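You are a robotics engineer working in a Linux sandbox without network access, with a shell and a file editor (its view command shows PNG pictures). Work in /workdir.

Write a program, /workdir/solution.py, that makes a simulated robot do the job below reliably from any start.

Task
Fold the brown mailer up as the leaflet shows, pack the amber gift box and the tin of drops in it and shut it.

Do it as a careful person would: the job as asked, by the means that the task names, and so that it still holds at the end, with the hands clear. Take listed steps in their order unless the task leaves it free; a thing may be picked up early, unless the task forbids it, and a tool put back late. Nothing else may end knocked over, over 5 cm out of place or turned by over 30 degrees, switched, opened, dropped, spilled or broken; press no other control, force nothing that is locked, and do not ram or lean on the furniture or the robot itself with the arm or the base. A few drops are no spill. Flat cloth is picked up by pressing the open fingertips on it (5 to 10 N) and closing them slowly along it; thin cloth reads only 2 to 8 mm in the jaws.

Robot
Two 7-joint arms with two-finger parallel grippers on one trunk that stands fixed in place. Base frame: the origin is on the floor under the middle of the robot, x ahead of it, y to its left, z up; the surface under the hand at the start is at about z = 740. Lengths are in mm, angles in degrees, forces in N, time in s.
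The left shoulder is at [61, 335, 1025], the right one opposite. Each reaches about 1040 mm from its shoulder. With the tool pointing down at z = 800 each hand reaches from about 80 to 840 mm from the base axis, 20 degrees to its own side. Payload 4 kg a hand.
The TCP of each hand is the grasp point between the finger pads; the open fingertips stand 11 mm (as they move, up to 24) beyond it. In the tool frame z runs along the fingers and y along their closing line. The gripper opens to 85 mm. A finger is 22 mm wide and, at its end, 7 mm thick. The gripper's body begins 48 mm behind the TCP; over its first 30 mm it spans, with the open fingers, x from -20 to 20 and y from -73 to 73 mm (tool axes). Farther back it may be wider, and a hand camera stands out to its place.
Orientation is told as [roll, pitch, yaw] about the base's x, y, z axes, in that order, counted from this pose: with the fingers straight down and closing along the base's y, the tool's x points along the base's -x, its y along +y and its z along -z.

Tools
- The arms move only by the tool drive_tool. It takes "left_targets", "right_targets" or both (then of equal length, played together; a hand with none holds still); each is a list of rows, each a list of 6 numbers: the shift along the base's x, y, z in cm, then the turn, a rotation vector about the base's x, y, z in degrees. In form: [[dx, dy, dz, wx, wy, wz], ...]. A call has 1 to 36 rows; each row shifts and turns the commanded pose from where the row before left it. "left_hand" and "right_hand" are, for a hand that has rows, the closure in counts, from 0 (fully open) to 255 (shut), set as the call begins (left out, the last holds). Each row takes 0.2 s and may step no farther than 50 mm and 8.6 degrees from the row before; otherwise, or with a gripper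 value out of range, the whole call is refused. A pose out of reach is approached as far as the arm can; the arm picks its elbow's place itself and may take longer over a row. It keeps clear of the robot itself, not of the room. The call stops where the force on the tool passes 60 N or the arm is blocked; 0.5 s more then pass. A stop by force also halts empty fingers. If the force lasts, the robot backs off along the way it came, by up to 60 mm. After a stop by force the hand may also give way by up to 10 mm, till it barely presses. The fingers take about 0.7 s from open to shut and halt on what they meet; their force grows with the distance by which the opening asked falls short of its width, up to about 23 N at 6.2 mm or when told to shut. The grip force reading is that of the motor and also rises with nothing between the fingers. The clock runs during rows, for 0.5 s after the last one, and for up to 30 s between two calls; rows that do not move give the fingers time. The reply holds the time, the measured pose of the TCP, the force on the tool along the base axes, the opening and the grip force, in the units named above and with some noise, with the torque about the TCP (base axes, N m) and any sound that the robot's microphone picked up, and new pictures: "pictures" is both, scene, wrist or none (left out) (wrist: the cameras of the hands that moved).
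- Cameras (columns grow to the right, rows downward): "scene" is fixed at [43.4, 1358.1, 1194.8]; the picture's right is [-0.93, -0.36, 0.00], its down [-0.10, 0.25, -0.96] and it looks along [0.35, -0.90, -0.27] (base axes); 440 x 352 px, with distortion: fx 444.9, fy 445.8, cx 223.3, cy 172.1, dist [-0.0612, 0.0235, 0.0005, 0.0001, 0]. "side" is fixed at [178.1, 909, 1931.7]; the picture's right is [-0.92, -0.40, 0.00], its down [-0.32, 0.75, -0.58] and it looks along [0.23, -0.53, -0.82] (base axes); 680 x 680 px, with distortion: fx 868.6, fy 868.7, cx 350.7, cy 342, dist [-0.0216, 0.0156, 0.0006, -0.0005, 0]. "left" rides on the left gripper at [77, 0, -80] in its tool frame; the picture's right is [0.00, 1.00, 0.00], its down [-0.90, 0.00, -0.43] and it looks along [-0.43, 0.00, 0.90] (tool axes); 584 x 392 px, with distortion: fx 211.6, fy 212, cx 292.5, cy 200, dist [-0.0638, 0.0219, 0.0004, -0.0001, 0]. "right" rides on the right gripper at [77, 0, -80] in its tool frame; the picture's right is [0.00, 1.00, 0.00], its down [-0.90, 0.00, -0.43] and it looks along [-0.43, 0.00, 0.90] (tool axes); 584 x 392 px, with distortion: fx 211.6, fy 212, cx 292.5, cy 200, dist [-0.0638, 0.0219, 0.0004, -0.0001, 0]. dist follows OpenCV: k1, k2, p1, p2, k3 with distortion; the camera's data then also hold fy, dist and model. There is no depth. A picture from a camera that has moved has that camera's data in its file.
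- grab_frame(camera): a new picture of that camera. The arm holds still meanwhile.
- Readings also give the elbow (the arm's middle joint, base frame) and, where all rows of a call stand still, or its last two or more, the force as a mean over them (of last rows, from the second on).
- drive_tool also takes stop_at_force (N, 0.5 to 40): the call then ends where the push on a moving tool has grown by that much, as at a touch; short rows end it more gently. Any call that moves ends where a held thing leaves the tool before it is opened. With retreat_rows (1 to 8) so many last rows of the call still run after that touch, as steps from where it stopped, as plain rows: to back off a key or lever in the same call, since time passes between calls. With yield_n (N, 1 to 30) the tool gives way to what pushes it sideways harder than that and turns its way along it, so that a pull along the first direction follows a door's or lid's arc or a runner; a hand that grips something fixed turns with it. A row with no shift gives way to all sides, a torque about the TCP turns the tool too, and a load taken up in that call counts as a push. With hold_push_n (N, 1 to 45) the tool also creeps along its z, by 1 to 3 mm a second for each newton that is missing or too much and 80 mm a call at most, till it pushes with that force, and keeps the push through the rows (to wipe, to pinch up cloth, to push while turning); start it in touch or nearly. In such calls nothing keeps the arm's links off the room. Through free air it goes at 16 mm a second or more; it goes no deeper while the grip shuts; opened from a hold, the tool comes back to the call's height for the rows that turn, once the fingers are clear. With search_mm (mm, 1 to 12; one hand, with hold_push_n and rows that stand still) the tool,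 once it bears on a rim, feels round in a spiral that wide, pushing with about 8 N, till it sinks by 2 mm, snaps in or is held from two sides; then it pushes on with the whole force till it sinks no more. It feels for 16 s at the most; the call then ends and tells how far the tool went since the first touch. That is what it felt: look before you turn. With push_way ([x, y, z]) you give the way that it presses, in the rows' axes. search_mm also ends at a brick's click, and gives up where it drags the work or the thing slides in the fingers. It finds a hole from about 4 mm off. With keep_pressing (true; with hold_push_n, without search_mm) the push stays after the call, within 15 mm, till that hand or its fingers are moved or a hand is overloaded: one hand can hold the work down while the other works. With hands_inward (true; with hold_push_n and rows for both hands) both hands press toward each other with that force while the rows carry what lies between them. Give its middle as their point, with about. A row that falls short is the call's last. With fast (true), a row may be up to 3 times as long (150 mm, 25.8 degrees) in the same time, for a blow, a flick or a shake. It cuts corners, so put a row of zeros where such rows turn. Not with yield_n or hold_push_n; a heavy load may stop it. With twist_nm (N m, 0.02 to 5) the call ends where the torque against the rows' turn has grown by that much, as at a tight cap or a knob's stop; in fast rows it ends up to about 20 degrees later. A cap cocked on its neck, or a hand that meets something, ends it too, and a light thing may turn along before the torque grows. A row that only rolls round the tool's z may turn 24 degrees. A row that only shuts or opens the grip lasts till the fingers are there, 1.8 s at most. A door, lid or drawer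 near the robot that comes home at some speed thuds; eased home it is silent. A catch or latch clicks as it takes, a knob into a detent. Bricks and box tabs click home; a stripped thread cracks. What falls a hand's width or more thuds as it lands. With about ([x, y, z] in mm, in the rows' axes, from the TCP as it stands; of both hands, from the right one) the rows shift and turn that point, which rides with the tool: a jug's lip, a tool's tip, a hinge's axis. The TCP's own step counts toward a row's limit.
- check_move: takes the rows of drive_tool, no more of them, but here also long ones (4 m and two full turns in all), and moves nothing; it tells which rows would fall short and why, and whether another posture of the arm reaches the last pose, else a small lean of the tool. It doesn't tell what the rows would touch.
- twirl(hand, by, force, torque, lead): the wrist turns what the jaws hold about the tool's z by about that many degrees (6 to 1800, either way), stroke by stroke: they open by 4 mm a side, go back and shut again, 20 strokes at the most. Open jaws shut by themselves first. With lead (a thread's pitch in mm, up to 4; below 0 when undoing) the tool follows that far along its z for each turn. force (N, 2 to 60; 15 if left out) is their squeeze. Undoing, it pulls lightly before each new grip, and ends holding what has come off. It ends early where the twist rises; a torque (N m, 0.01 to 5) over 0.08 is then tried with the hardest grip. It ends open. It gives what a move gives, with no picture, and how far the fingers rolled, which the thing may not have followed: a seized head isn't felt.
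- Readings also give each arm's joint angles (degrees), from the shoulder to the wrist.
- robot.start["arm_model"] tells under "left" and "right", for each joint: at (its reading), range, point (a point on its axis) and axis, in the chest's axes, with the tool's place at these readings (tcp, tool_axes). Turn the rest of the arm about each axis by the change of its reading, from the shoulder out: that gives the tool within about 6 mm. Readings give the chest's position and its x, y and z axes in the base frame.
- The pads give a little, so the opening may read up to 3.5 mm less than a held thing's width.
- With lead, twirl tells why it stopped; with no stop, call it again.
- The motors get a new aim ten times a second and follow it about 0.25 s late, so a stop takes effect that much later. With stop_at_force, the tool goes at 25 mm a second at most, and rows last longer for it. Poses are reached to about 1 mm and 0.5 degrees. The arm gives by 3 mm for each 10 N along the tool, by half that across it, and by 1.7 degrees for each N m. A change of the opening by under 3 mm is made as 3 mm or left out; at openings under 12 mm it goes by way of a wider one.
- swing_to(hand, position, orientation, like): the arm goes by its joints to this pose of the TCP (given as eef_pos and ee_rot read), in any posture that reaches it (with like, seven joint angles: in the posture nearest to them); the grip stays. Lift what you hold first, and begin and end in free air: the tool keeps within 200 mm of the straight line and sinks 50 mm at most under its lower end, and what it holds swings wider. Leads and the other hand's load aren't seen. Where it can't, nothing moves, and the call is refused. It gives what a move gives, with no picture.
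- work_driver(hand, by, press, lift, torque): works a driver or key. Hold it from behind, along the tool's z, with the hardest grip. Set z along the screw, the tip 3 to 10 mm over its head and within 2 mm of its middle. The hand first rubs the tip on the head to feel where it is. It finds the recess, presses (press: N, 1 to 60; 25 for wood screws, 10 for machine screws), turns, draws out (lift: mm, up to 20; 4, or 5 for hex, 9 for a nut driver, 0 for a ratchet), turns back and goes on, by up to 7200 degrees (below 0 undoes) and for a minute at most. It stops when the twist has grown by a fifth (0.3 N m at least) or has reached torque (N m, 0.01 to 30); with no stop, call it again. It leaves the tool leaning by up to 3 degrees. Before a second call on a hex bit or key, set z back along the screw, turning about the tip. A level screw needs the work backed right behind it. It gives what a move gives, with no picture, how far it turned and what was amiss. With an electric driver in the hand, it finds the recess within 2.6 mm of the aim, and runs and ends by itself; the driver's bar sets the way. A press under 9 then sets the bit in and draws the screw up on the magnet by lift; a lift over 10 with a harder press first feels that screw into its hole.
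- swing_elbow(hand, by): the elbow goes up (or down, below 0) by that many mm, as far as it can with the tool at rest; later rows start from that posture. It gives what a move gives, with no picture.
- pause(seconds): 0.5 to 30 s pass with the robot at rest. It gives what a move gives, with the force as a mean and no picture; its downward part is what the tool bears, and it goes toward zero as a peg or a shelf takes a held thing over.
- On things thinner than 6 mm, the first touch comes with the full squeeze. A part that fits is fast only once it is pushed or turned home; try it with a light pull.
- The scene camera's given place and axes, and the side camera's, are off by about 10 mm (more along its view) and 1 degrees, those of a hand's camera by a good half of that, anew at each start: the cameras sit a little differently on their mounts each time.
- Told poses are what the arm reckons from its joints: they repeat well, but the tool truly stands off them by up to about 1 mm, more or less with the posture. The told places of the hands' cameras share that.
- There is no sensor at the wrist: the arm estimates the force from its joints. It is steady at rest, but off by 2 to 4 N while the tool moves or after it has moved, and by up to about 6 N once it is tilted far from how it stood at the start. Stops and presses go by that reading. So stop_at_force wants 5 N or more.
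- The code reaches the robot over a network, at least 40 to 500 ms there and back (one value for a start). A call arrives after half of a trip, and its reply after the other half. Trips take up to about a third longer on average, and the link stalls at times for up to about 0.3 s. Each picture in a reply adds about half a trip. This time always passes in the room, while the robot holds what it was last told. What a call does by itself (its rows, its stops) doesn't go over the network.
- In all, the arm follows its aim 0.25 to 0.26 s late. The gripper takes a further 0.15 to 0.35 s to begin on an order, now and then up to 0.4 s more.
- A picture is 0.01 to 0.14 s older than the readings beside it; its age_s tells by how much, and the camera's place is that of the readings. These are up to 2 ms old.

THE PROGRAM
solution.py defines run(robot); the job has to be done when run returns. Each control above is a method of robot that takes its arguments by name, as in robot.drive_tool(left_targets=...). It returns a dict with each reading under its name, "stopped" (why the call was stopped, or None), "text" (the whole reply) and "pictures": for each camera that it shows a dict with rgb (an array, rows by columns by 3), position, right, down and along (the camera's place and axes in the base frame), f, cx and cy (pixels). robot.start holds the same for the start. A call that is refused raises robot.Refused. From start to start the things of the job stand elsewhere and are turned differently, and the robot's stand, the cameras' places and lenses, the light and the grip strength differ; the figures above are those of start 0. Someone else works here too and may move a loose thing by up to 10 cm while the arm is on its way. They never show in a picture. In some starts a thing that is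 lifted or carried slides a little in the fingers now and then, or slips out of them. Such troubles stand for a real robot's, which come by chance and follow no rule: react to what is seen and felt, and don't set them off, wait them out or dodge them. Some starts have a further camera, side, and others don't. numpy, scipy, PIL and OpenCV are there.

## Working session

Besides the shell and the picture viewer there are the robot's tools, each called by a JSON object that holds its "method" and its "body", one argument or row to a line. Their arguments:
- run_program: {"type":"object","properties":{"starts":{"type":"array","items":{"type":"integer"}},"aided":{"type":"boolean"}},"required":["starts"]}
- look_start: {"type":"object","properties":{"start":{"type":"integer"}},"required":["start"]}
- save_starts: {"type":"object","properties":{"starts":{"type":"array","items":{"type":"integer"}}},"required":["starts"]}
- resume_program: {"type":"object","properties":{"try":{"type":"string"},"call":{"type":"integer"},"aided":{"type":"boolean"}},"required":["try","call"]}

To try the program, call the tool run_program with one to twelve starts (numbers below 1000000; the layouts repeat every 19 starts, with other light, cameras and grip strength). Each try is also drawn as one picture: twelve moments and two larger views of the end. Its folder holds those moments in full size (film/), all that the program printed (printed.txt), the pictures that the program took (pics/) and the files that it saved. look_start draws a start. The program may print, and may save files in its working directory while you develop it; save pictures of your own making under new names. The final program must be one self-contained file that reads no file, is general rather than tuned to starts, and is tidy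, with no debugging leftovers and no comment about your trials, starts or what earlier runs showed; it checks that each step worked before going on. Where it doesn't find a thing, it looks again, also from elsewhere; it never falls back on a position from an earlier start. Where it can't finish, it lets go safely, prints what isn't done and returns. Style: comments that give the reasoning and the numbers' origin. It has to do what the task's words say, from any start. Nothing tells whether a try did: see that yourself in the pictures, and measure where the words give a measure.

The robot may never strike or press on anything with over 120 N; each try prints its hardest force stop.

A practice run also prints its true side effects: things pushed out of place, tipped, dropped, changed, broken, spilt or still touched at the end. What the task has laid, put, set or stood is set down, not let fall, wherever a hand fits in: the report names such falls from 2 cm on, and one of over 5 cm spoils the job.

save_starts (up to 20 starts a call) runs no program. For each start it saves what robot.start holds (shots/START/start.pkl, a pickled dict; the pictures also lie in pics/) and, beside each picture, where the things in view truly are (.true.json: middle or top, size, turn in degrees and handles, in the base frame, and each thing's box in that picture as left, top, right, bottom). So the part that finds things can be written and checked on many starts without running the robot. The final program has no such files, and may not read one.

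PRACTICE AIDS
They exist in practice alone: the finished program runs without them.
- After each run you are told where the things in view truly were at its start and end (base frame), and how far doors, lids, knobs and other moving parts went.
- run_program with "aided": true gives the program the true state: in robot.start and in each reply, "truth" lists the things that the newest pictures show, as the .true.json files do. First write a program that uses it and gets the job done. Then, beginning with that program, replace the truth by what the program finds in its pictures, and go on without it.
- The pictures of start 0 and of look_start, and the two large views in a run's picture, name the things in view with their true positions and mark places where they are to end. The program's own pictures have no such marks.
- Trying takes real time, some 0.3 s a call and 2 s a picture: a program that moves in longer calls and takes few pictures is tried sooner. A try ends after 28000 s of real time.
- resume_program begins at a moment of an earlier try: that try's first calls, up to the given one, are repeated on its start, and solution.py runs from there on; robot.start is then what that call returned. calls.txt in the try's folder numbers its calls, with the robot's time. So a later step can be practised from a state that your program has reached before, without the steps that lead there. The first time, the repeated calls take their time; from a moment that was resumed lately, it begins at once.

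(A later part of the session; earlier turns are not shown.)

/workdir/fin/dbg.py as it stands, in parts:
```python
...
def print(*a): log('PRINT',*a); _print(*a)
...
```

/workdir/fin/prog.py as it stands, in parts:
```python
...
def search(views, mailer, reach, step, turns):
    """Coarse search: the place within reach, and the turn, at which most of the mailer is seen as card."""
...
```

```bash
cd /workdir; ./sm '040_*' 2 4 | grep -E "==|lift_lid|fold_front_wall:108[0-9]|hold_down:63[12].*F=|PRINT|CRUTCH|False" | cut -c1-110; grep -h "SEE" runs/040*/log.txt | python3 -c "
import sys,re,numpy as np
E=[[float(x) for x in re.search(r'\[(.*?)\]',l).group(1).split()] for l in sys.stdin if '[' in l]
E=np.array(E); print(len(E),np.abs(E).max(0),E.std(0),E.mean(0))"; grep -h "SEE False" runs/040*/log.txt
```

```text
== /workdir/runs/040_start57
=== step 2 front and back walls call 31
38 [80] lift_lid:1012  lid=10 R31
67 [148] fold_front_wall:1080 @500,52,-2 B=69 lid=8 RBe=-8 
69 [151] fold_front_wall:1082  B=72 RBe=-13 
70 [153] fold_front_wall:1083 @499,55,-3  
74 [160] hold_down:631  F=19 B=78 lid=11 LBe=-17 RBe=-17 R14
75 [162] hold_down:632  F=23 R36
76 [165] fold_front_wall:1087 @512,64,-10 F=138 LFe=-5 RFe=-5 L11 R34
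77 [172] fold_front_wall:1088/pause  LFe=-9 RFe=-9 L9 R34
78 [174] fold_front_wall:1089  F=81 LFe=-1 RFe=-1 R35
=== step 3 ears call 81
=== step 4 side walls call 119
== /workdir/runs/040_start58
=== step 2 front and back walls call 51
58 [136] lift_lid:1012  lid=10 R33
87 [206] fold_front_wall:1080 @504,47,0 B=69 lid=8 RBe=-9 
89 [209] fold_front_wall:1082  B=73 RBe=-13 
90 [212] fold_front_wall:1083 @503,50,-1 RBe=-10 
94 [219] hold_down:631  F=24 lid=11 LBe=-15 RBe=-15 R16
95 [221] hold_down:632  F=28 R37
96 [225] fold_front_wall:1087 @515,59,-8 F=140 B=75 LFe=-10 RFe=-10 L15 R35
97 [231] fold_front_wall:1088/pause  LFe=-16 RFe=-16 L12 R35
98 [234] fold_front_wall:1089  F=83 LFe=-4 RFe=-4 R35
=== step 3 ears call 101
=== step 4 side walls call 139
== /workdir/runs/040_start60
=== step 2 front and back walls call 61
68 [158] lift_lid:1012  lid=11 R31
96 [226] fold_front_wall:1080 @505,48,-3 B=69 lid=8 RBe=-7 
98 [230] fold_front_wall:1082 @506,50,-5 B=73 
100 [234] fold_front_wall:1084  RBe=-10 
103 [240] hold_down:631  F=15 B=77 RBe=-16 R15
104 [241] hold_down:632  F=24 LBe=-19 R38
105 [245] fold_front_wall:1087 @517,59,-11 F=139 LFe=-7 RFe=-7 L14 R33
106 [252] fold_front_wall:1088/pause  LFe=-11 RFe=-11 L12 R34
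107 [254] fold_front_wall:1089  F=82 LFe=-1 RFe=-1 R34
=== step 3 ears call 110
=== step 4 side walls call 148
== /workdir/runs/040_start61
=== step 2 front and back walls call 57
64 [133] lift_lid:1012  lid=9 R30
92 [198] fold_front_wall:1080 @508,46,-2 B=67 RBe=-12 
94 [201] fold_front_wall:1082 @508,48,-4 B=72 RBe=-14 
97 [207] fold_front_wall:1085/swing @511,49,-4  
99 [210] hold_down:631 @514,50,-4 F=18 LBe=-14 R14
100 [212] hold_down:632  F=26 B=75 RBe=-14 R36
101 [216] fold_front_wall:1087 @519,57,-10 F=138 LFe=-6 RFe=-6 L12 R34
102 [222] fold_front_wall:1088/pause  LFe=-9 RFe=-9 L10 R34
103 [224] fold_front_wall:1089  F=81 LFe=-1 RFe=-1 R34
=== step 3 ears call 106
=== step 4 side walls call 144
== /workdir/runs/040_start66
=== step 2 front and back walls call 57
64 [133] lift_lid:1012  lid=11 R30
93 [202] fold_front_wall:1080 @502,47,-1 B=69 lid=8 RBe=-9 
95 [206] fold_front_wall:1082  B=73 RBe=-13 
100 [218] hold_down:631 @506,50,-2 F=16 B=79 lid=12 LBe=-16 RBe=-16 R16
101 [220] hold_down:632  F=28 R37
102 [224] fold_front_wall:1087 @511,59,-8 F=140 LFe=-9 RFe=-9 L14 R35
103 [230] fold_front_wall:1088/pause  LFe=-14 RFe=-14 L11 R35
104 [234] fold_front_wall:1089  F=83 LFe=-1 RFe=-1 R35
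=== step 3 ears call 107
=== step 4 side walls call 145
== /workdir/runs/040_start72
=== step 2 front and back walls call 42
49 [110] lift_lid:1012 @439,45,1 lid=9 R31
77 [182] fold_front_wall:1080 @509,46,0 B=69 lid=8 RBe=-9 
79 [186] fold_front_wall:1082 @508,49,-1 B=72 RBe=-12 
84 [196] hold_down:631  F=18 B=76 R14
85 [199] hold_down:632  F=27 LBe=-16 RBe=-16 R38
86 [203] fold_front_wall:1087 @518,59,-7 F=140 lid=11 LFe=-8 RFe=-8 L14 R33
87 [210] fold_front_wall:1088/pause  LFe=-13 RFe=-13 L11 R33
88 [213] fold_front_wall:1089  F=83 LFe=-1 RFe=-1 R35
=== step 3 ears call 91
=== step 4 side walls call 129
119 [2.  2.5 1. ] [0.77526645 0.77459576 0.35250674] [-0.21176471 -0.23781513 -0.07058824]
```

```bash
cd /workdir; ls; wc -l fin/prog.py; sed -n 1,420p fin/prog.py
```

```text
__pycache__
camlib.py
ed.py
fin
lg
lib0.py
lib1.py
main1.py
main2.py
mk
mkd
mont.py
pics
runs
shots
sim
sm
solution.py
st1.py
st2.py
st3.py
st3_ok.py
st4.py
st4_ok.py
st5.py
start0
t1.py
t2.py
t3.py
t4.py
t5.py
t6.py
t7.py
tools_sheet.py
view
1392 fin/prog.py
"""Fold a die-cut mailer, pack the gift box and the tin in it, and shut it.

Lengths are in mm, angles in degrees. The hands are numbered by the side of the mailer that they
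work on: -1 left, +1 right. Places on the mailer are given from the middle of its base: u to the
right (or a, outward on a hand's own side), v toward the lid, z up from the table.

The card springs back by about 40 % of a fold, so each panel that has to stand on its own is first
creased far beyond square. The hand cameras find the mailer by its outline against the blue table;
every step starts from a fresh look and is checked by the next one, by the jaws or by the tabs' click.
"""
import contextlib
import copy
import re

import cv2
import numpy as np
from scipy.spatial.transform import Rotation

LEFT, RIGHT = -1, 1
NAME = {LEFT: 'left', RIGHT: 'right'}
TABLE = 740.0


class Failed(Exception):
    """A step did not work; the message says what was seen or felt."""


def vec(*parts):
    return np.array(parts, float)


def unit(v):
    return v / np.maximum(1e-9, np.linalg.norm(v, axis=-1, keepdims=True))


def sin(angle):
    return np.sin(np.radians(angle))


def cos(angle):
    return np.cos(np.radians(angle))


def rot(*turn):
    """Matrix of a rotation vector."""
    return Rotation.from_rotvec(turn, degrees=True).as_matrix()


def wrap(angle):
    return (angle + 180) % 360 - 180


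def span(start, end, step=8):
    """Even steps from start (left out) to end."""
    return np.linspace(start, end, max(1, int(np.ceil(abs(end - start) / step))) + 1)[1:]


# ---------------------------------------------------------------------------------- the mailer
# The die cut, as measured on the flat blank. The creases lie in the middle of the 3 mm board.
HALF_BOARD = 1.5
HALF_LENGTH, HALF_WIDTH = 108.5, 66.7     # creases round the base
EAR_CREASE, WING_CREASE = 105.5, 97.0     # from the middle line
LID_HEIGHT, LID_WIDTH = 68.8, 130.0       # the lid's crease over the table; from it to the tuck's
SIDE_FLAP = 139.5                         # outer wall, wall top and inner wall, unfolded


def die_cut():
    """panel: (parent, a point on its crease, the crease's direction, outline), parents first."""
    def both_ways(half):
        return half + [(-u, v) for u, v in reversed(half)]

    panels = {
        'base': (None, (0, 0), (1, 0), both_ways([(108.5, -66.7), (108.5, 66.7)])),
        'front': ('base', (0, -66.7), (-1, 0), both_ways([(105.5, -135.3), (105.5, -66.7)])),
        'back': ('base', (0, 66.7), (1, 0), both_ways([(105.5, 66.7), (105.5, 134)])),
        'lid': ('back', (0, 134), (1, 0), both_ways([(97, 134), (97, 264)])),
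        'tuck': ('lid', (0, 264), (1, 0), both_ways([(92, 264), (92, 306), (86, 320), (72, 326)]))}
    ear = [(105.5, 69.5), (163, 69.5), (167, 73), (167, 116), (145, 129), (105.5, 132.5)]
    inner = [(183.1, 63), (248, 60), (248, 48), (251, 46), (251, 24), (248, 22)]
    wing = [(97, 258), (156, 238), (156, 191), (140, 167), (125, 150), (110, 139), (97, 136)]
    for h in NAME:
        for name, parent, outline in (
                ('front ear', 'front', [(a, -v) for a, v in ear]),
                ('back ear', 'back', ear),
                ('outer', 'base', [(108.5, -67), (176.5, -67), (176.5, 67), (108.5, 67)]),
                ('top', ('outer', h), [(176.5, -64), (183.1, -64), (183.1, 64), (176.5, 64)]),
                ('inner', ('top', h), inner + [(a, -v) for a, v in reversed(inner)]),
                ('wing', 'lid', wing)):
            panels[name, h] = (parent, (h * outline[0][0], 0), (0, -h), [(h * a, v) for a, v in outline])
    return panels


def rim_points(panels):
    """Points about 7 mm apart along all outlines: places, directions and their panel's number."""
    places, directions, owners = [], [], []
    for number, panel in enumerate(panels.values()):
        corners = [vec(u, v, HALF_BOARD) for u, v in panel[3]]
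        for p, q in zip(corners, corners[1:] + corners[:1]):
            count = max(1, round(np.linalg.norm(q - p) / 7))
            places += [p + (q - p) * (i + 0.5) / count for i in range(count)]
            directions += [unit(q - p)] * count
            owners += [number] * count
    return np.array(places), np.array(directions), np.array(owners)


PANELS = die_cut()
RIM, RIM_DIRECTION, RIM_OWNER = rim_points(PANELS)


class Mailer:
    """Where the mailer lies (turn 0: lid away from the robot) and how far each crease is folded."""

    def __init__(self, x, y, turn=0.0):
        self.x, self.y, self.turn = x, y, turn
        self.fold = dict.fromkeys(PANELS, 0.0)

    def moved(self, x, y, turn):
        other = copy.deepcopy(self)
        other.x, other.y, other.turn = x, y, turn
        return other

    def way(self, h, a, v, z):
        """A direction on side h, in the base frame."""
        return rot(0, 0, self.turn - 90) @ vec(h * a, v, z)

    def at(self, h, a, v, z):
        return vec(self.x, self.y, TABLE) + self.way(h, a, v, z)

    def rims(self):
        """The outline points in the base frame, with their directions and their panels' normals."""
        frames = {None: (rot(0, 0, self.turn - 90), vec(self.x, self.y, TABLE))}
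        for name, (parent, point, axis, _) in PANELS.items():
            outer, origin = frames[parent]
            turn, pivot = rot(*vec(*axis, 0) * self.fold[name]), vec(*point, HALF_BOARD)
            frames[name] = (outer @ turn, origin + outer @ (pivot - turn @ pivot))
        turns, origins = (np.array([frames[name][i] for name in PANELS])[RIM_OWNER] for i in (0, 1))
        return (np.einsum('nij,nj->ni', turns, RIM) + origins,
                np.einsum('nij,nj->ni', turns, RIM_DIRECTION), turns[:, :, 2])


# -------------------------------------------------------------------------------------- seeing
def sample(image, pixels):
    """Bilinear look-up of an array of pixels; zero outside the picture."""
    return cv2.remap(image, pixels.astype(np.float32), None, cv2.INTER_LINEAR)


def ground(x0, x1, y0, y1, step, z):
    """A level grid of points; rows run along x, columns along y."""
    return np.stack(np.meshgrid(np.arange(x0, x1, step), np.arange(y0, y1, step), [z], indexing='ij'), -1)[:, :, 0]


class View:
    """A hand camera's picture without its distortion, sorted into card, table and the rest.

    mount is that camera's error: a turn (3), a shift (3), and how many pixels its blur adds to card.
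    """

    def __init__(self, picture, mount):
        self.mount = mount
        self.position = np.array(picture['position'], float)
        self.axes = np.array([picture[k] for k in ('right', 'down', 'along')], float)
        self.focus, self.middle = vec(picture['f'], picture['fy']), vec(picture['cx'], picture['cy'])
        lens = np.array([[self.focus[0], 0, self.middle[0]], [0, self.focus[1], self.middle[1]], [0, 0, 1]])
        rgb = cv2.undistort(np.asarray(picture['rgb'], np.float32), lens, np.array(picture['dist'], float))
        self.red, self.green, self.blue = cv2.split(cv2.GaussianBlur(rgb, (0, 0), 0.7))
        self.warmth = self.red - self.blue
        # Card is warm and the table cool under any colour cast; the gripper is too dark to be either.
        hue = self.warmth / (self.red + self.blue + 20)
        self.card = ((hue > 0.12) & (self.red > 60)).astype(np.float32)
        self.table = ((hue < -0.02) & (self.blue > 35)).astype(np.float32)
        self.votes = self.card - self.table

    def pixel(self, points):
        local = ((points - self.position) @ self.axes.T - self.mount[3:6]) @ rot(*self.mount[:3])
        return local[..., :2] / np.maximum(local[..., 2:], 10) * self.focus + self.middle

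    def confine(self, room):
        """Only what has the free table behind it may vote: wall, floor and leaflet are brown too."""
        rows, columns = np.indices(self.votes.shape)
        rays = np.dstack([(np.dstack([columns, rows]) - self.middle) / self.focus, np.ones(rows.shape)]) @ self.axes
        hits = self.position + rays * ((TABLE - self.position[2]) / np.minimum(rays[..., 2:], -1e-3))
        self.votes = (self.card - self.table) * room.holds(hits[..., 0], hits[..., 1], 15)
        return self

    def silhouette(self, mailer):
        points, _, normals = mailer.rims()
        mask = np.zeros(self.card.shape, np.uint8)
        for face in (-HALF_BOARD, 0, HALF_BOARD):
            pixels = np.round(np.clip(self.pixel(points + face * normals), -4000, 4000) * 8).astype(np.int32)
            for number in range(len(PANELS)):
                cv2.fillPoly(mask, [pixels[RIM_OWNER == number]], 1, shift=3)
        return mask.astype(np.float32)

    def edges(self, mailer, reach):
        """Look across the expected silhouette, reach pixels each way, for a step from card to table.

        Gives the outline points that found one, their outward normals, the pixels where they ought
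        to lie, and the number of points that the picture contradicts.
        """
        points, directions, normals = mailer.rims()
        pixels = self.pixel(points)
        across = unit(self.pixel(points + directions) - pixels) @ np.array([[0, 1], [-1, 0]])
        thickness = np.abs(np.sum((self.pixel(points + HALF_BOARD * normals) - pixels) * across, -1))
        which = np.tile(np.arange(len(points)), 2)
        outward = np.vstack([across, -across])
        steps = np.arange(-reach - 4, reach + 5)
        lines = pixels[which, None] + outward[:, None] * (thickness[which, None] + steps)[..., None]
        middle = reach + 4
        exposed = sample(1 - self.silhouette(mailer), lines[:, middle + 2:middle + 5]).min(1) > 0.7
        if not exposed.any():
            return which[exposed], outward[exposed], outward[exposed], 0
        which, outward, lines = which[exposed], outward[exposed], lines[exposed]
        votes = sample(self.votes, lines[:, [middle - 3, middle + 3]])
        against = np.sum((votes[:, 0] < -0.5) | (votes[:, 1] > 0.5))
        drop = np.maximum(0, -np.gradient(sample(self.warmth, lines), axis=1))
        merit = (drop[:, 3:-3] * (sample(self.card, lines)[:, :-6] > 0.5) * (sample(self.table, lines)[:, 6:] > 0.5)
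                 / (1 + (2 * steps[3:-3] / reach) ** 2))
        window = merit.argmax(1)[:, None] + np.arange(1, 6)
        weights = np.take_along_axis(drop, window, 1) + 1e-6
        offset = np.sum(weights * steps[window], 1) / weights.sum(1)
        found = merit.max(1) > 1
        return which[found], outward[found], (pixels[which] + outward * offset[:, None])[found], against


def search(views, mailer, reach, step, turns):
    """Coarse search: the place within reach, and the turn, at which most of the mailer is seen as card."""
    points = mailer.moved(0, 0, 0).rims()[0]
    centres = np.array([points[RIM_OWNER == number].mean(0) for number in range(len(PANELS))])
    points = (0.85 * points + 0.15 * centres[RIM_OWNER])[::5]
    shifts = ground(-reach, reach + 1, -reach, reach + 1, step, 0).reshape(-1, 3) + vec(mailer.x, mailer.y, 0)
    best = []
    for turn in mailer.turn + np.asarray(turns, float):
        placed = shifts[:, None] + points @ rot(0, 0, turn).T
        votes = sum(sample(0.4 * np.maximum(view.votes, 0) - view.table, view.pixel(placed)).sum(1) for view in views)
        best.append((votes.max(), *shifts[votes.argmax(), :2], wrap(turn)))
    return mailer.moved(*max(best)[1:])


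def scan(views, mailer, panel, angles):
    """The fold of a panel, out of angles, at which the silhouette covers most card and least table.

    A panel that shows no difference keeps the fold that was expected.
    """
    trial = copy.deepcopy(mailer)

    def merit(angle):
        trial.fold[panel] = angle
        covered = sum(np.sum(view.silhouette(trial) * view.votes) for view in views)
        return covered - 2 * abs(angle - mailer.fold[panel])

    return max([mailer.fold[panel], *angles], key=merit)


def fit(views, mailer, panels=(), mounts=()):
    """Robust least squares on the silhouette's edges, for the place, the given panels' folds and the
    given cameras' mount errors. Gives the mailer and the share of its silhouette that agrees."""
    mailer = copy.deepcopy(mailer)
    start = np.concatenate([[mailer.x, mailer.y, mailer.turn], [mailer.fold[p] for p in panels], *mounts])
    # The spreads keep what the pictures don't show near what was expected. The mounts' are the robot's data.
    spread = vec(40, 40, 10, *[6] * len(panels), *[0.6, 0.6, 0.6, 6, 6, 6, 0.5] * len(mounts))

    def misses(values, edges):
        mailer.x, mailer.y, mailer.turn = values[:3]
        mailer.fold.update(zip(panels, values[3:]))
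        for mount, part in zip(mounts, values[3 + len(panels):].reshape(-1, 7)):
            mount[:] = part
        points = mailer.rims()[0]
        return np.concatenate([np.sum((view.pixel(points[which]) - aim) * outward, -1) + view.mount[6]
                               for view, (which, outward, aim, _) in zip(views, edges)])

    values = start.copy()
    for reach in (18, 14, 10, 7, 5, 4, 4):
        edges = [view.edges(mailer, reach) for view in views]
        miss = misses(values, edges)
        slopes = np.array([misses(values + 0.1 * e, edges) - miss for e in np.eye(len(values))]).T / 0.1
        change = np.zeros(len(values))
        for _ in range(4):
            weight = 0.25 / (1 + ((miss + slopes @ change) / (reach / 4)) ** 2)
            change = np.linalg.solve(slopes.T * weight @ slopes + np.diag(spread ** -2),
                                     (start - values) / spread ** 2 - slopes.T * weight @ miss)
        values += change
        miss = misses(values, edges)
    agreeing = np.sum(np.abs(miss) < 2)
    # The added 10 keeps a handful of points from passing for a good match.
    return mailer, agreeing / (agreeing + sum(e[3] for e in edges) + 10)


class Room:
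    """The free part of the table: from its near edge to the leaflet's stand, from the windbreak on
    its right to its left edge. It is read from views of the flat blank and the table round it."""

    def __init__(self, views, mailer):
        grid = ground(100, 1200, -1000, 1000, 5, TABLE)
        xs, ys = grid[:, 0, 0], grid[0, :, 1]
        pixels = [view.pixel(grid) for view in views]
        blue = sum(sample(view.table, p) for view, p in zip(views, pixels)) > 0.9
        blue = cv2.morphologyEx(blue.astype(np.uint8), cv2.MORPH_OPEN, np.ones((3, 3)))
        _, parts, sizes, _ = cv2.connectedComponentsWithStats(blue)
        if len(sizes) < 2:
            raise Failed('the table was not seen')
        blue = parts == 1 + sizes[1:, cv2.CC_STAT_AREA].argmax()
        self.near = np.median(xs[blue.argmax(0)][blue.any(0)])
        rows = blue[(xs > self.near + 30) & (xs < self.near + 400)]
        self.right, self.left = np.median(ys[rows.argmax(1)]), np.median(ys[::-1][rows[:, ::-1].argmax(1)])
        # The stand is the large patch on the table that no view shows blue, other than the blank.
        cover = ~blue & (grid[..., 0] > self.near + 300) & (grid[..., 1] > self.right + 40) & (grid[..., 1] < self.left - 40)
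        cover &= sum(sample(np.float32(view.green > 90) * (1 - view.silhouette(mailer)), p)
                     for view, p in zip(views, pixels)) > 1.5
        cover = cv2.morphologyEx(cover.astype(np.uint8), cv2.MORPH_OPEN, np.ones((9, 25)))
        self.far = xs[cover.any(1).argmax()] if cover.any() else xs[blue.any(1)].max()

    def holds(self, x, y, margin):
        return (x > self.near + margin) & (x < self.far - margin) & (y > self.right + margin) & (y < self.left - margin)


class Item:
    """A thing to pack: its width in the jaws, its height, its hand, and its place (a, v) in the mailer."""

    def __init__(self, name, width, height, hand, place, is_round):
        self.name, self.width, self.height = name, width, height
        self.hand, self.place, self.is_round = hand, place, is_round

    def pattern(self, turn, step, background):
        """How warm its top looks from above, with a margin of background round it."""
        x, y = np.moveaxis(ground(-50, 50.1, -50, 50.1, step, 0) @ rot(0, 0, turn), -1, 0)[:2]
        if self.is_round:
            face = np.where(np.hypot(x, y) < 27, 2.0, background)
            mask = np.hypot(x, y) < 40
        else:
            # Navy, with a light border, an amber oval at one end and lettering at the other.
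            beyond = np.maximum(np.abs(x) - 37.5, np.abs(y) - 25)
            face = np.select([beyond > 0, beyond > -3, np.hypot((x - 19) / 9, y / 12) < 1,
                              (np.abs(x + 13) < 17) & (np.abs(y + 5) < 6)], [background, 0.9, 2.0, 0.9], 0.4)
            mask = beyond < 9
        return cv2.GaussianBlur(face.astype(np.float32), (0, 0), 1.5 / step), mask.astype(np.float32)

    def match(self, view, box, step, turns, floor, allowed):
        grid = ground(box[0] - 50, box[1] + 50, box[2] - 50, box[3] + 50, step, TABLE + floor + self.height)
        pixels = view.pixel(grid)
        # On card the tin stands out by its red, not by its warmth.
        top = sample(view.red - view.green if self.is_round else view.warmth, pixels)
        background = (1.0 if self.is_round else 1.6) if floor else 0.0
        best = []
        for turn in [0] if self.is_round else turns:
            face, mask = self.pattern(turn, step, background)
            score = np.nan_to_num(cv2.matchTemplate(top, face, cv2.TM_CCOEFF_NORMED, mask=mask), posinf=0, neginf=0)
            gain = cv2.matchTemplate(top, face, cv2.TM_CCOEFF, mask=mask) / (mask.sum() * face[mask > 0].var())
            x, y = np.moveaxis(grid[:score.shape[0], :score.shape[1], :2] + 50, -1, 0)
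            score *= (gain > 12) * allowed(x, y)
            i = score.argmax()
            best.append((score.flat[i], x.flat[i], y.flat[i], turn))
        return max(best)

    def find(self, views, box, allowed, floor=0):
        """Its place and turn within box (x from, to, y from, to) and where allowed, or None.
        floor is the height of the card that it stands on, if any."""
        best = [(0, 0, 0, 0)]
        for view in views:
            score, x, y, turn = self.match(view, box, 100 / 30, range(0, 360, 15), floor, allowed)
            if score > 0.5:
                best.append(self.match(view, (x - 6, x + 6, y - 6, y + 6), 1, turn + np.arange(-12, 13, 2), floor, allowed))
        score, x, y, turn = max(best)
        return vec(x, y, turn) if score > (0.8 if self.is_round else 0.62) else None


# Side by side, clear of the wings (a > 92), the tuck's sweep (v < -45) and each other's jaws.
GIFT_BOX = Item('amber gift box', 50, 22, LEFT, (35, 12), False)
TIN = Item('tin of drops', 54, 20, RIGHT, (36, 20), True)


# -------------------------------------------------------------------------------------- moving
# A pose is [x, y, z of the TCP, lean (a level rotation vector, x and y), yaw]. Yaw runs on past 180,
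# so that rows between two poses turn the way that the wrist can.
FINGERS_DOWN = np.diag([-1.0, 1.0, -1.0])
SHUT_TIP = (0, 0, 24)      # the end of the shut fingers in the tool frame; it is 22 by 14 mm
SHUT, OPEN = 0, 85         # openings
SHOULDER = {h: vec(61, -h * 335, 1025) for h in NAME}


def tool_axes(pose):
    return rot(pose[3], pose[4], 0) @ rot(0, 0, pose[5]) @ FINGERS_DOWN


def make_pose(position, turn, near_yaw):
    """The pose for a rotation matrix counted from fingers down, with its yaw closest to near_yaw."""
    lean = unit(np.cross([0, 0, 1], turn[:, 2])) * np.degrees(np.arccos(min(1, turn[2, 2])))
    upright = rot(*-lean) @ turn
    yaw = np.degrees(np.arctan2(upright[1, 0], upright[0, 0]))
    return vec(*position, lean[0], lean[1], near_yaw + wrap(yaw - near_yaw))


def turned(pose, point, turn):
    """A pose after a rigid turn (rotation vector) about a point."""
    matrix = rot(*turn)
    return make_pose(point + matrix @ (pose[:3] - point), matrix @ tool_axes(pose) @ FINGERS_DOWN, pose[5] + turn[2])


def shifted(pose, shift):
    return pose + vec(*shift, 0, 0, 0)


def raised(pose, height):
    return shifted(pose, (0, 0, height))


def drawn_back(pose, distance):
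    return shifted(pose, -distance * tool_axes(pose)[:, 2])


def leaning(position, yaw, lean):
    """A pose whose top leans toward its own camera; at a lean of -25 the camera looks straight down."""
    x, y, _ = rot(0, 0, yaw) @ vec(-lean, 0, 0)
    return vec(*position, -y, x, yaw)


def tip_reach(opening):
    """How far the fingertips stand beyond the TCP: they swing on 57 mm links, from 11 (open) to 24 (shut)."""
    return np.sqrt(57.1 ** 2 - (opening / 2 - 5) ** 2) - 32.9
```

```bash
cd /workdir; sed -n 420,900p fin/prog.py
```

```text
def posture(h, pose, swivel):
    """Joint angles and elbow for a pose, with the elbow swung outward by swivel from its highest place.
    From the arm model: upper arm 421, forearm 314, wrist centre 310 behind the TCP."""
    axes = tool_axes(pose)
    tool, shoulder, up = axes[:, 2], SHOULDER[h], vec(0, 0, 1)
    to_wrist = pose[:3] - 310 * tool - shoulder
    length, along = min(np.linalg.norm(to_wrist), 733), unit(to_wrist)
    foot = (421 ** 2 - 314 ** 2 + length ** 2) / (2 * length)
    high = unit(up - along * along[2])
    upper = unit(foot * along + np.sqrt(421 ** 2 - foot ** 2) * (cos(swivel) * high + h * sin(swivel) * np.cross(along, high)))
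    fore = unit(length * along - 421 * upper)
    hinges = [unit(np.cross(p, q)) for p, q in ((up, upper), (upper, fore), (fore, tool))]

    def bend(p, q):
        return np.arccos(np.clip(p @ q, -1, 1))

    def roll(p, q, axis):
        return -h * np.arctan2(np.cross(p, q) @ axis, p @ q)

    joints = [h * np.arctan2(upper[1], upper[0]), bend(upper, up), roll(hinges[0], hinges[1], upper), bend(upper, fore),
              roll(hinges[1], hinges[2], fore), bend(fore, tool), roll(np.cross(tool, hinges[2]), axes[:, 0], tool)]
    return np.degrees(joints), shoulder + 421 * upper


class Arms:
    """Drives the hands through absolute poses, and keeps what they felt and heard."""

    def __init__(self, robot):
        self.robot, self.reply = robot, robot.start
        self.aim = {h: vec(0, 0, 0, 0, 0, -90 * h) for h in NAME}
        self.pressing = set()      # hands whose push the robot keeps up by itself
        self.carrying = False
        self.clicks = 0
        self.sync(*NAME)

    def note(self, reply):
        self.reply = reply
        self.clicks += str(reply.get('heard', '')).count('click')

    def sync(self, *hands):
        """Take the measured pose as the commanded one: true in free air and after a stop."""
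        for h in hands:
            turn = Rotation.from_euler('xyz', self.reply[NAME[h] + '_ee_rot'], degrees=True).as_matrix()
            self.aim[h] = make_pose(self.reply[NAME[h] + '_eef_pos'], turn, self.aim[h][5])

    def opening(self, h):
        return self.reply[NAME[h] + '_grip_width']

    def wait(self, seconds):
        self.note(self.robot.pause(seconds=seconds))

    def steps(self, h, poses, step, turn):
        """The poses from the commanded one on, filled in so that no row is longer than step and turn."""
        steps, last = [], self.aim[h]
        for pose in poses:
            change = pose - last
            count = max(np.linalg.norm(change[:3]) / step, (np.linalg.norm(change[3:5]) + abs(change[5])) / turn)
            steps += list(np.linspace(last, pose, max(1, int(np.ceil(count - 1e-6))) + 1)[1:])
            last = pose
        return steps

    def move(self, ways, jaws=None, step=45, **options):
        """Play each hand's poses (ways), with the openings (jaws) set as they begin."""
        step, turn = (100, 24) if options.get('fast') else (step, 8.4)
        todo = {h: self.steps(h, poses, step, turn) for h, poses in ways.items()}
        self.pressing -= set(ways)
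        while any(todo.values()):
            count = min(36, max(map(len, todo.values())))
            call = {NAME[h] + '_hand': int(np.clip(3 * (85.2 - width), 0, 255)) for h, width in (jaws or {}).items()}
            for h, steps in todo.items():
                poses = [self.aim[h]] + steps[:count]
                poses += poses[-1:] * (count + 1 - len(poses))
                call[NAME[h] + '_targets'] = [
                    [*((q - p)[:3] / 10).tolist(),
                     *Rotation.from_matrix(tool_axes(q) @ tool_axes(p).T).as_rotvec(degrees=True).tolist()]
                    for p, q in zip(poses, poses[1:])]
                self.aim[h] = poses[-1]
            self.note(self.robot.drive_tool(**call, **options))
            stopped = self.reply['stopped'] or ''
            if 'left the tool' in stopped and not self.carrying:
                # Card that slides out between spread fingers ends a call too, and takes the push off
                # both hands: go on from that row, and have a holding hand push again.
                row = re.search(r'row (\d+)', stopped)
                done = int(row.group(1)) if row else count
                rest = {h: todo.get(h, [])[done:] or [self.aim[h]] for h in NAME if h not in self.pressing}
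                self.sync(*rest)
                todo = {h: self.steps(h, poses, step, turn) for h, poses in rest.items()}
            elif stopped:
                self.sync(*NAME)
                raise Failed(stopped)
            elif 'out of reach' in self.reply['text']:
                wanted = dict(self.aim)
                self.sync(*todo)
                if any(np.linalg.norm(wanted[h][:3] - self.aim[h][:3]) > 6 for h in todo):
                    raise Failed('a pose is out of reach')
                return
            else:
                todo = {h: steps[count:] for h, steps in todo.items()}

    def set_jaws(self, h, width, rows=3):
        """Open or shut one hand where it stands. The fingers start up to 0.75 s late and take 0.7 s."""
        self.move({h: [self.aim[h]] * rows}, {h: width})

    def press_down(self, h, force):
        self.move({h: [self.aim[h]] * 6}, hold_push_n=force, push_way=[0, 0, -1], keep_pressing=True)
        self.pressing.add(h)

    def rise(self, h, height):
        self.move({h: [raised(self.aim[h], height)]})
        self.sync(h)

    def swing(self, h, pose, swivel):
        """Go to a pose in a chosen posture. Rows keep the posture that they begin with, so this is
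        what keeps the joints off their stops, and the right elbow off the windbreak, in what follows."""
        angles = Rotation.from_matrix(tool_axes(pose) @ FINGERS_DOWN).as_euler('xyz', degrees=True)
        for change in (0, -15, 10):
            try:
                self.note(self.robot.swing_to(hand=NAME[h], position=pose[:3].tolist(), orientation=angles.tolist(),
                                              like=posture(h, pose, swivel + change)[0].tolist()))
            except self.robot.Refused:
                continue
            self.aim[h] = pose.copy()
            if not self.reply['stopped']:
                return
            self.sync(*NAME)
            break
        raise Failed('the %s arm found no way to its pose' % NAME[h])

    def reach(self, poses, swivel, **options):
        """Take the hands up and over to poses in free air: by rows, or by a swing if that would
        twist a joint by more than a quarter turn."""
        # Rows let an elbow sink outward bit by bit; on the right that would end at the windbreak.
        sunk = posture(RIGHT, self.aim[RIGHT], swivel)[1][2] - self.reply['right_elbow'][2]
        if sunk > 20:
            with contextlib.suppress(self.robot.Refused):
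                self.note(self.robot.swing_elbow(hand='right', by=float(sunk)))
        twisted = [h for h, pose in poses.items()
                   if np.abs(posture(h, pose, swivel)[0] - self.reply[NAME[h] + '_joint angles']).max() > 90]
        ways = {h: [raised(self.aim[h], max(0, TABLE + 200 - self.aim[h][2])),
                    vec(*pose[:3], *self.aim[h][3:]) if h in twisted else pose] for h, pose in poses.items()}
        if twisted:
            self.move(ways, fast=True)
            for h in twisted:
                self.swing(h, poses[h], swivel)
            ways = {h: [pose] for h, pose in poses.items()}
        self.move(ways, fast=True, **options)


# ------------------------------------------------------------------------------------- the job
def on_lid(a, r, depth=0.0, closing=0.0):
    """(a, v, z) of a point r up the lid and depth inside it, with the back wall square and the lid
    closed by that angle."""
    return vec(a, HALF_WIDTH - r * sin(closing) - depth * cos(closing), LID_HEIGHT + r * cos(closing) - depth * sin(closing))


class Job:
    def __init__(self, robot):
        self.robot, self.arms = robot, Arms(robot)
        self.mounts = {h: np.zeros(7) for h in NAME}
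        self.mailer = self.room = self.lane = None
        self.views = []
        self.places = {}       # item: x, y, turn where it was last seen on the table
        self.packed = set()
        self.latched = set()   # sides whose tabs are in their slots
        self.holder = RIGHT    # the hand that holds the mailer down; it lets go last

    # ---- poses

    def pose(self, h, a, v, z, out=0, back=0, spin=0, tip=SHUT_TIP, normal=None):
        """Hand h with the tool point tip at (a, v, z). Its top leans outward and toward the lid by out
        and back; spin 0 puts its camera to the front, 90 inward, 180 to the back. With normal, the
        shut fingers touch a face with that normal by their nearest corner."""
        lean = self.mailer.way(h, out, back, 0)
        pose = vec(0, 0, 0, -lean[1], lean[0], self.mailer.turn - h * spin)
        axes = tool_axes(pose)
        if normal is not None:
            toward = np.clip(-6 * axes.T @ self.mailer.way(h, *normal), -1, 1)
            tip = (11 * toward[0], 6 * toward[1], SHUT_TIP[2])
        pose[:3] = self.mailer.at(h, a, v, z) - axes @ tip
        return pose

    def behind_wall(self, h, a, side, fold, r, out, back, spin=0, overlap=0):
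        """Shut fingers on the outer face of the front (side -1) or back (+1) wall, r from its crease.
        With overlap their flank lies on the wall's edge, and their tip that far under it."""
        v = side * (HALF_WIDTH + r * cos(fold) + HALF_BOARD * sin(fold))
        z = HALF_BOARD + r * sin(fold) - HALF_BOARD * cos(fold)
        if overlap:
            return self.pose(h, a, v, z, out, back, spin, tip=(side * 11, 0, SHUT_TIP[2] - overlap))
        return self.pose(h, a, v, z, out, back, spin, normal=(0, side * sin(fold), -cos(fold)))

    def on_wing(self, h, back, lid, wing=0, away=0, r=72, out=45):
        """Jaws on a wing, r up the lid, or drawn back from there by away; the creases folded that far."""
        m = self.mailer
        across = m.way(RIGHT, 1, 0, 0)
        pose = drawn_back(self.pose(h, *on_lid(WING_CREASE + 27, r), out, 0, 90), away)
        pose = turned(pose, m.at(h, *on_lid(WING_CREASE, 0)), (0, 0, -h * wing))
        pose = turned(pose, m.at(h, *on_lid(0, 0)), lid * across)
        return turned(pose, m.at(h, 0, HALF_WIDTH, HALF_BOARD), (back - 90) * across)

    def travel(self, h, a, v, z, jaws):
        """Go through free air without turning the hand, to where a swing is clear of the mailer."""
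        self.arms.move({h: [vec(*self.pose(h, a, v, z)[:3], *self.arms.aim[h][3:])]}, {h: jaws}, fast=True)

    def hold_down(self, h, a, v, out, force, high=80, meanwhile=None):
        """Pin the card to the table. Its creases take up to 0.4 N m, far more than its weight gives."""
        def over(z):
            return self.pose(h, a, v, 3 + z, out, normal=(0, 0, 1))

        self.holder = h
        self.arms.move({h: [over(high), over(14)], **(meanwhile or {})}, {h: SHUT})
        self.arms.move({h: [over(-8)]}, step=11)
        self.arms.press_down(h, force)

    def pinch(self, h, what):
        """Shut the jaws on one thickness of the board."""
        self.arms.set_jaws(h, SHUT, 4)
        if not 1.2 < self.arms.opening(h) < 7:
            raise Failed('the jaws read %.1f mm on the %s' % (self.arms.opening(h), what))

    def let_go(self):
        """Open what is spread or holds card, and draw each hand back the way that its fingers point."""
        self.arms.carrying = False
        for h in (-self.holder, self.holder):
            try:
                width = self.arms.opening(h)
                if width > 1:
                    self.arms.set_jaws(h, min(OPEN, width + 25))
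                self.arms.move({h: [drawn_back(self.arms.aim[h], 90)]}, step=15)
                self.arms.sync(h)
            except (Failed, self.robot.Refused) as trouble:
                print('while letting go:', trouble)

    # ---- looking

    def take_views(self, pictures):
        self.views = [View(pictures[NAME[h]], self.mounts[h]) for h in NAME if NAME[h] in pictures]
        return [view.confine(self.room) for view in self.views] if self.room else self.views

    def locate(self, views, doubtful=()):
        """Update the mailer from views, searching wider each time. doubtful: panels that may stand
        anywhere. Panels that lie on the table or are locked keep their fold and fix the place."""
        loose = ['lid', 'tuck', ('wing', LEFT), ('wing', RIGHT)] if self.mailer.fold['back'] or doubtful else []
        if len(self.latched) < 2:
            for wall in ('front', 'back'):
                if self.mailer.fold[wall] or wall in doubtful:
                    loose += [wall] + [(wall + ' ear', h) for h in NAME if h not in self.latched]
        loose += [panel for panel in doubtful if panel not in loose]
        for area in (None, (40, 8, range(-12, 13, 4)), (150, 15, range(-45, 46, 9))):
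            mailer = search(views, self.mailer, *area) if area else self.mailer
            if doubtful:
                mailer = fit(views, mailer, loose)[0]
                for panel in doubtful:
                    mailer.fold[panel] = scan(views, mailer, panel, range(0, 101, 5))
            mailer, agreement = fit(views, mailer, loose)
            if agreement > 0.7:
                self.mailer = mailer
                return True
        return False

    def look(self, *doubtful):
        """Find the mailer from beside both its ends, over the top of its wings; failing that, from higher."""
        for side, ahead, height, spin in ((200, 0, 260, 20), (230, -50, 340, 50), (170, 30, 380, 20)):
            x = np.clip(self.mailer.x + ahead, 380, 560)
            y = max(self.mailer.y, self.room.right + 480)
            poses = {h: leaning((x, y - h * side, TABLE + height), -h * spin, 0) for h in NAME}
            try:
                self.arms.reach(poses, 15, pictures='wrist')
            except Failed as trouble:
                print('looking:', trouble)
                continue
            self.arms.sync(*NAME)
            if self.locate(self.take_views(self.arms.reply['pictures']), doubtful):
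                return
        raise Failed('the mailer was not recognised')

    def grab_view(self, h):
        return self.take_views(self.robot.grab_frame(camera=NAME[h])['pictures'])

    def glance(self, h, *doubtful):
        """Update the mailer from one hand's camera, wherever that hand stands."""
        return self.locate(self.grab_view(h), doubtful)

    def survey(self):
        """Find the blank, the table's free part and the items. Each camera sees the blank from three
        headings, which tells the errors of its mount apart from the blank's place."""
        stations = ((420, 200, 1010, 170, -10), (540, 230, 1010, 95, -20), (430, 230, 1080, 20, 0))
        views = []
        for lift in (0, 60):
            poses = [{h: leaning((x, -h * y, z + lift), -h * spin, lean) for h in NAME} for x, y, z, spin, lean in stations]
            # One arm may have to get out of the other's way first.
            waiting = [LEFT, RIGHT]
            for attempt in range(4):
                try:
                    if waiting:
                        self.arms.swing(waiting[0], poses[0][waiting[0]], -5)
                        waiting.pop(0)
                except Failed:
                    waiting.reverse()
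            for pose in poses:
                self.arms.move({h: [pose[h]] for h in NAME}, {LEFT: OPEN, RIGHT: OPEN}, fast=True, pictures='wrist')
                views += self.take_views(self.arms.reply['pictures'])
            views = views[-6:]
            mailer = search(views, Mailer(460, 0), 300, 25, range(0, 360, 12))
            mailer = search(views, mailer, 24, 8, range(-9, 10, 3))
            mailer, agreement = fit(views, mailer, mounts=list(self.mounts.values()))
            if agreement > 0.85:
                break
        else:
            raise Failed('the blank was not found')
        self.mailer, self.room = mailer, Room(views, mailer)
        # The y at which the work is done. The right arm needs 590 mm between it and the windbreak;
        # beyond 80 it no longer reaches the lid.
        self.lane = float(np.clip(self.room.right + 590, 45, 80))
        for item in (GIFT_BOX, TIN):
            self.spot(item, views)

    def spot(self, item, views, near=None):
        """Note where an item stands on the table: anywhere, or within 140 mm of near."""
        room = self.room
        box = (room.near, room.far, room.right, room.left)
        if near is not None:
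            box = (near[0] - 140, near[0] + 140, near[1] - 140, near[1] + 140)
        place = item.find(views, box, lambda x, y: room.holds(x, y, 10))
        if place is not None:
            self.places[item] = place
        return place is not None

    def until(self, what, done, act, *doubtful, tries=3):
        """Act and look until a step is done."""
        for _ in range(tries):
            if done():
                return
            try:
                act()
            except Failed as trouble:
                print('%s: %s' % (what, trouble))
                self.let_go()
            self.look(*doubtful)
        if not done():
            raise Failed(what + ' did not work')

    def fold_until(self, what, panel, angle, act, tries=3):
        self.until(what, lambda: self.mailer.fold[panel] >= angle, act, panel, tries=tries)

    # ---- the items

    def grasp_pose(self, item, x, y, yaw, height, lean=12):
        """Jaws across an item that is height over the table, their tips 7 mm over its foot. The lean
        keeps the hand clear of the upright lid when it sets the item down."""
        return leaning((x, y, TABLE + height + 7 + tip_reach(item.width)), yaw, lean)

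    def over_item(self, item, height):
        """The gift box is taken across its width, the tin with the camera away from the windbreak.
        Close to the shoulder the hand has to turn round, or lean further, for the elbow to fold enough."""
        h, (x, y, turn) = item.hand, self.places[item]
        spin = (-h * turn - 15) % 180 + 15
        spins = (90, 180) if item.is_round else [s for s in (spin, spin + 180) if s < 290]
        poses = [self.grasp_pose(item, x, y, -h * s, 0, lean) for lean in (12, 20, 28) for s in spins]
        return raised(min(poses, key=lambda pose: max(138, posture(h, pose, 15)[0][3])), height)

    def seek(self, item):
        """Find an item on the table: in the last views, from over its last place, or along its side."""
        h, room = item.hand, self.room
        if self.spot(item, self.views, self.places.get(item)):
            return
        stations = [self.places[item][:2]] if item in self.places else []
        stations += [(x, self.lane - h * side) for side in (300, 480) for x in (380, 560)]
        for x, y in stations:
            pose = leaning((np.clip(x, 330, 600), np.clip(y, room.right + 220, 640), TABLE + 300), -h * 90, -15)
            self.arms.move({h: [raised(self.arms.aim[h], pose[2] - self.arms.aim[h][2])]}, fast=True)
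            self.arms.swing(h, pose, 10)
            if self.spot(item, self.grab_view(h)):
                return
        raise Failed('the %s was not found' % item.name)

    def pick(self, item):
        h, arms = item.hand, self.arms
        self.holder = -h
        self.seek(item)
        high = self.over_item(item, 170)
        arms.move({h: [vec(*(0.4 * arms.aim[h][:2] + 0.6 * high[:2]), TABLE + 260, *arms.aim[h][3:])]}, {h: OPEN}, fast=True)
        arms.swing(h, high, 15)
        # Someone may move it meanwhile: close in until a look from just over it finds it where expected.
        for height in (150, 60, 60, 60):
            expected = self.places[item]
            arms.move({h: [self.over_item(item, height)]}, pictures='wrist')
            if not self.spot(item, self.take_views(arms.reply['pictures']), expected):
                raise Failed('the %s is no longer there' % item.name)
            if height < 100 and np.linalg.norm((self.places[item] - expected)[:2]) < 8:
                break
        arms.move({h: [self.over_item(item, 32)]})
        arms.move({h: [self.over_item(item, 0)]}, stop_at_force=12)
        # 5 mm short of its width: a firm hold that does not crush, and a reading that tells it is there.
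        arms.set_jaws(h, item.width - 5, 5)
        self.check_held(item)
        arms.carrying = True

    def check_held(self, item):
        if not -3.5 < self.arms.opening(item.hand) - item.width < 4:
            raise Failed('the jaws read %.1f mm on the %s' % (self.arms.opening(item.hand), item.name))

    def set_down(self, item, pose):
        h, arms = item.hand, self.arms
        arms.move({h: [raised(pose, 8)]})
        self.check_held(item)
        arms.move({h: [raised(pose, -1)]}, step=5)
        arms.carrying = False
        arms.set_jaws(h, item.width + 9, 4)
        arms.move({h: [raised(pose, 90)]})

    def is_clear(self, x, y, route, margin=0):
        """Whether an item there is out of the way of the hands, which reach 340 mm to each side at
        table height, and of the mailer along its route."""
        rims = np.vstack([mailer.rims()[0][::3, :2] for mailer in route])
        return abs(y - self.lane) > 400 + margin and np.linalg.norm(rims - (x, y), axis=1).min() > 70 + margin

    def make_room(self, route):
        """Stand the items aside where they are in the way."""
        room = self.room
        for item in (GIFT_BOX, TIN):
            if item in self.places:
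                self.spot(item, self.views, self.places[item])
            spots = [(x, self.lane - item.hand * side) for x in range(400, 601, 50) for side in range(430, 700, 40)]
            spots = [p for p in spots if room.holds(*p, 60) and p[1] > room.right + 110 and self.is_clear(*p, route, 20)]

            def done():
                return not spots or item in self.places and self.is_clear(*self.places[item][:2], route)

            def stand_aside():
                self.pick(item)
                x, y = min(spots, key=lambda p: np.linalg.norm(p - self.places[item][:2]))
                held = self.arms.aim[item.hand]
                pose = vec(x, y, *held[2:])
                self.arms.move({item.hand: [raised(held, 15), raised(pose, 15)]})
                self.set_down(item, pose)
                self.places[item][:2] = x, y

            self.until('standing the %s aside' % item.name, done, stand_aside, tries=4)

    def inside(self, item):
        """Where the last views show an item in the mailer: (a, v, turn against its length), or None."""
        m, h = self.mailer, item.hand

        def local(x, y):
            u, v = rot(0, 0, 90 - m.turn)[:2, :2] @ np.array([np.ravel(x) - m.x, np.ravel(y) - m.y])
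            return u.reshape(np.shape(x)), v.reshape(np.shape(x))

        def on_floor(x, y):
            u, v = local(x, y)
            return (np.abs(u) < 80) & (np.abs(v) < 45)

        place = item.find(self.views, (m.x - 60, m.x + 60, m.y - 90, m.y + 90), on_floor, floor=3)
        if place is not None:
            u, v = local(*place[:2])
            return vec(h * u, v, place[2] - m.turn)

    def pack(self, item):
        """Carry an item in, low until the side wall so that a slip does no harm, and see that it lies
        clear of where the wings and the tuck go. One that slipped inside is slid to its place."""
        h, arms = item.hand, self.arms

        def held_at(a, v, height):
            return self.grasp_pose(item, *self.mailer.at(h, a, v, 0)[:2], self.mailer.turn, height)

        def carry_in():
            self.pick(item)
            a, v = item.place
            arms.move({h: [raised(arms.aim[h], 15), held_at(200, -15, 15), held_at(165, -15, 90), held_at(a, v - 12, 90),
                           held_at(a, v, 60)]})
            self.set_down(item, held_at(a, v, 3))

        def slide(a, v):
            lean = np.clip(-a / 4, -18, 18), np.clip(-v / 2.5 - 8, -22, 8)
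            arms.move({h: [self.pose(h, a, -10, 130, *lean)]}, {h: SHUT})
            arms.move({h: [self.pose(h, a, v, 45, *lean), self.pose(h, a, v, item.height - 1, *lean)]}, step=12)
            arms.move({h: [self.pose(h, *item.place, item.height - 1, *lean)]}, step=8)
            arms.rise(h, 90)

        for _ in range(5):
            found = None
```

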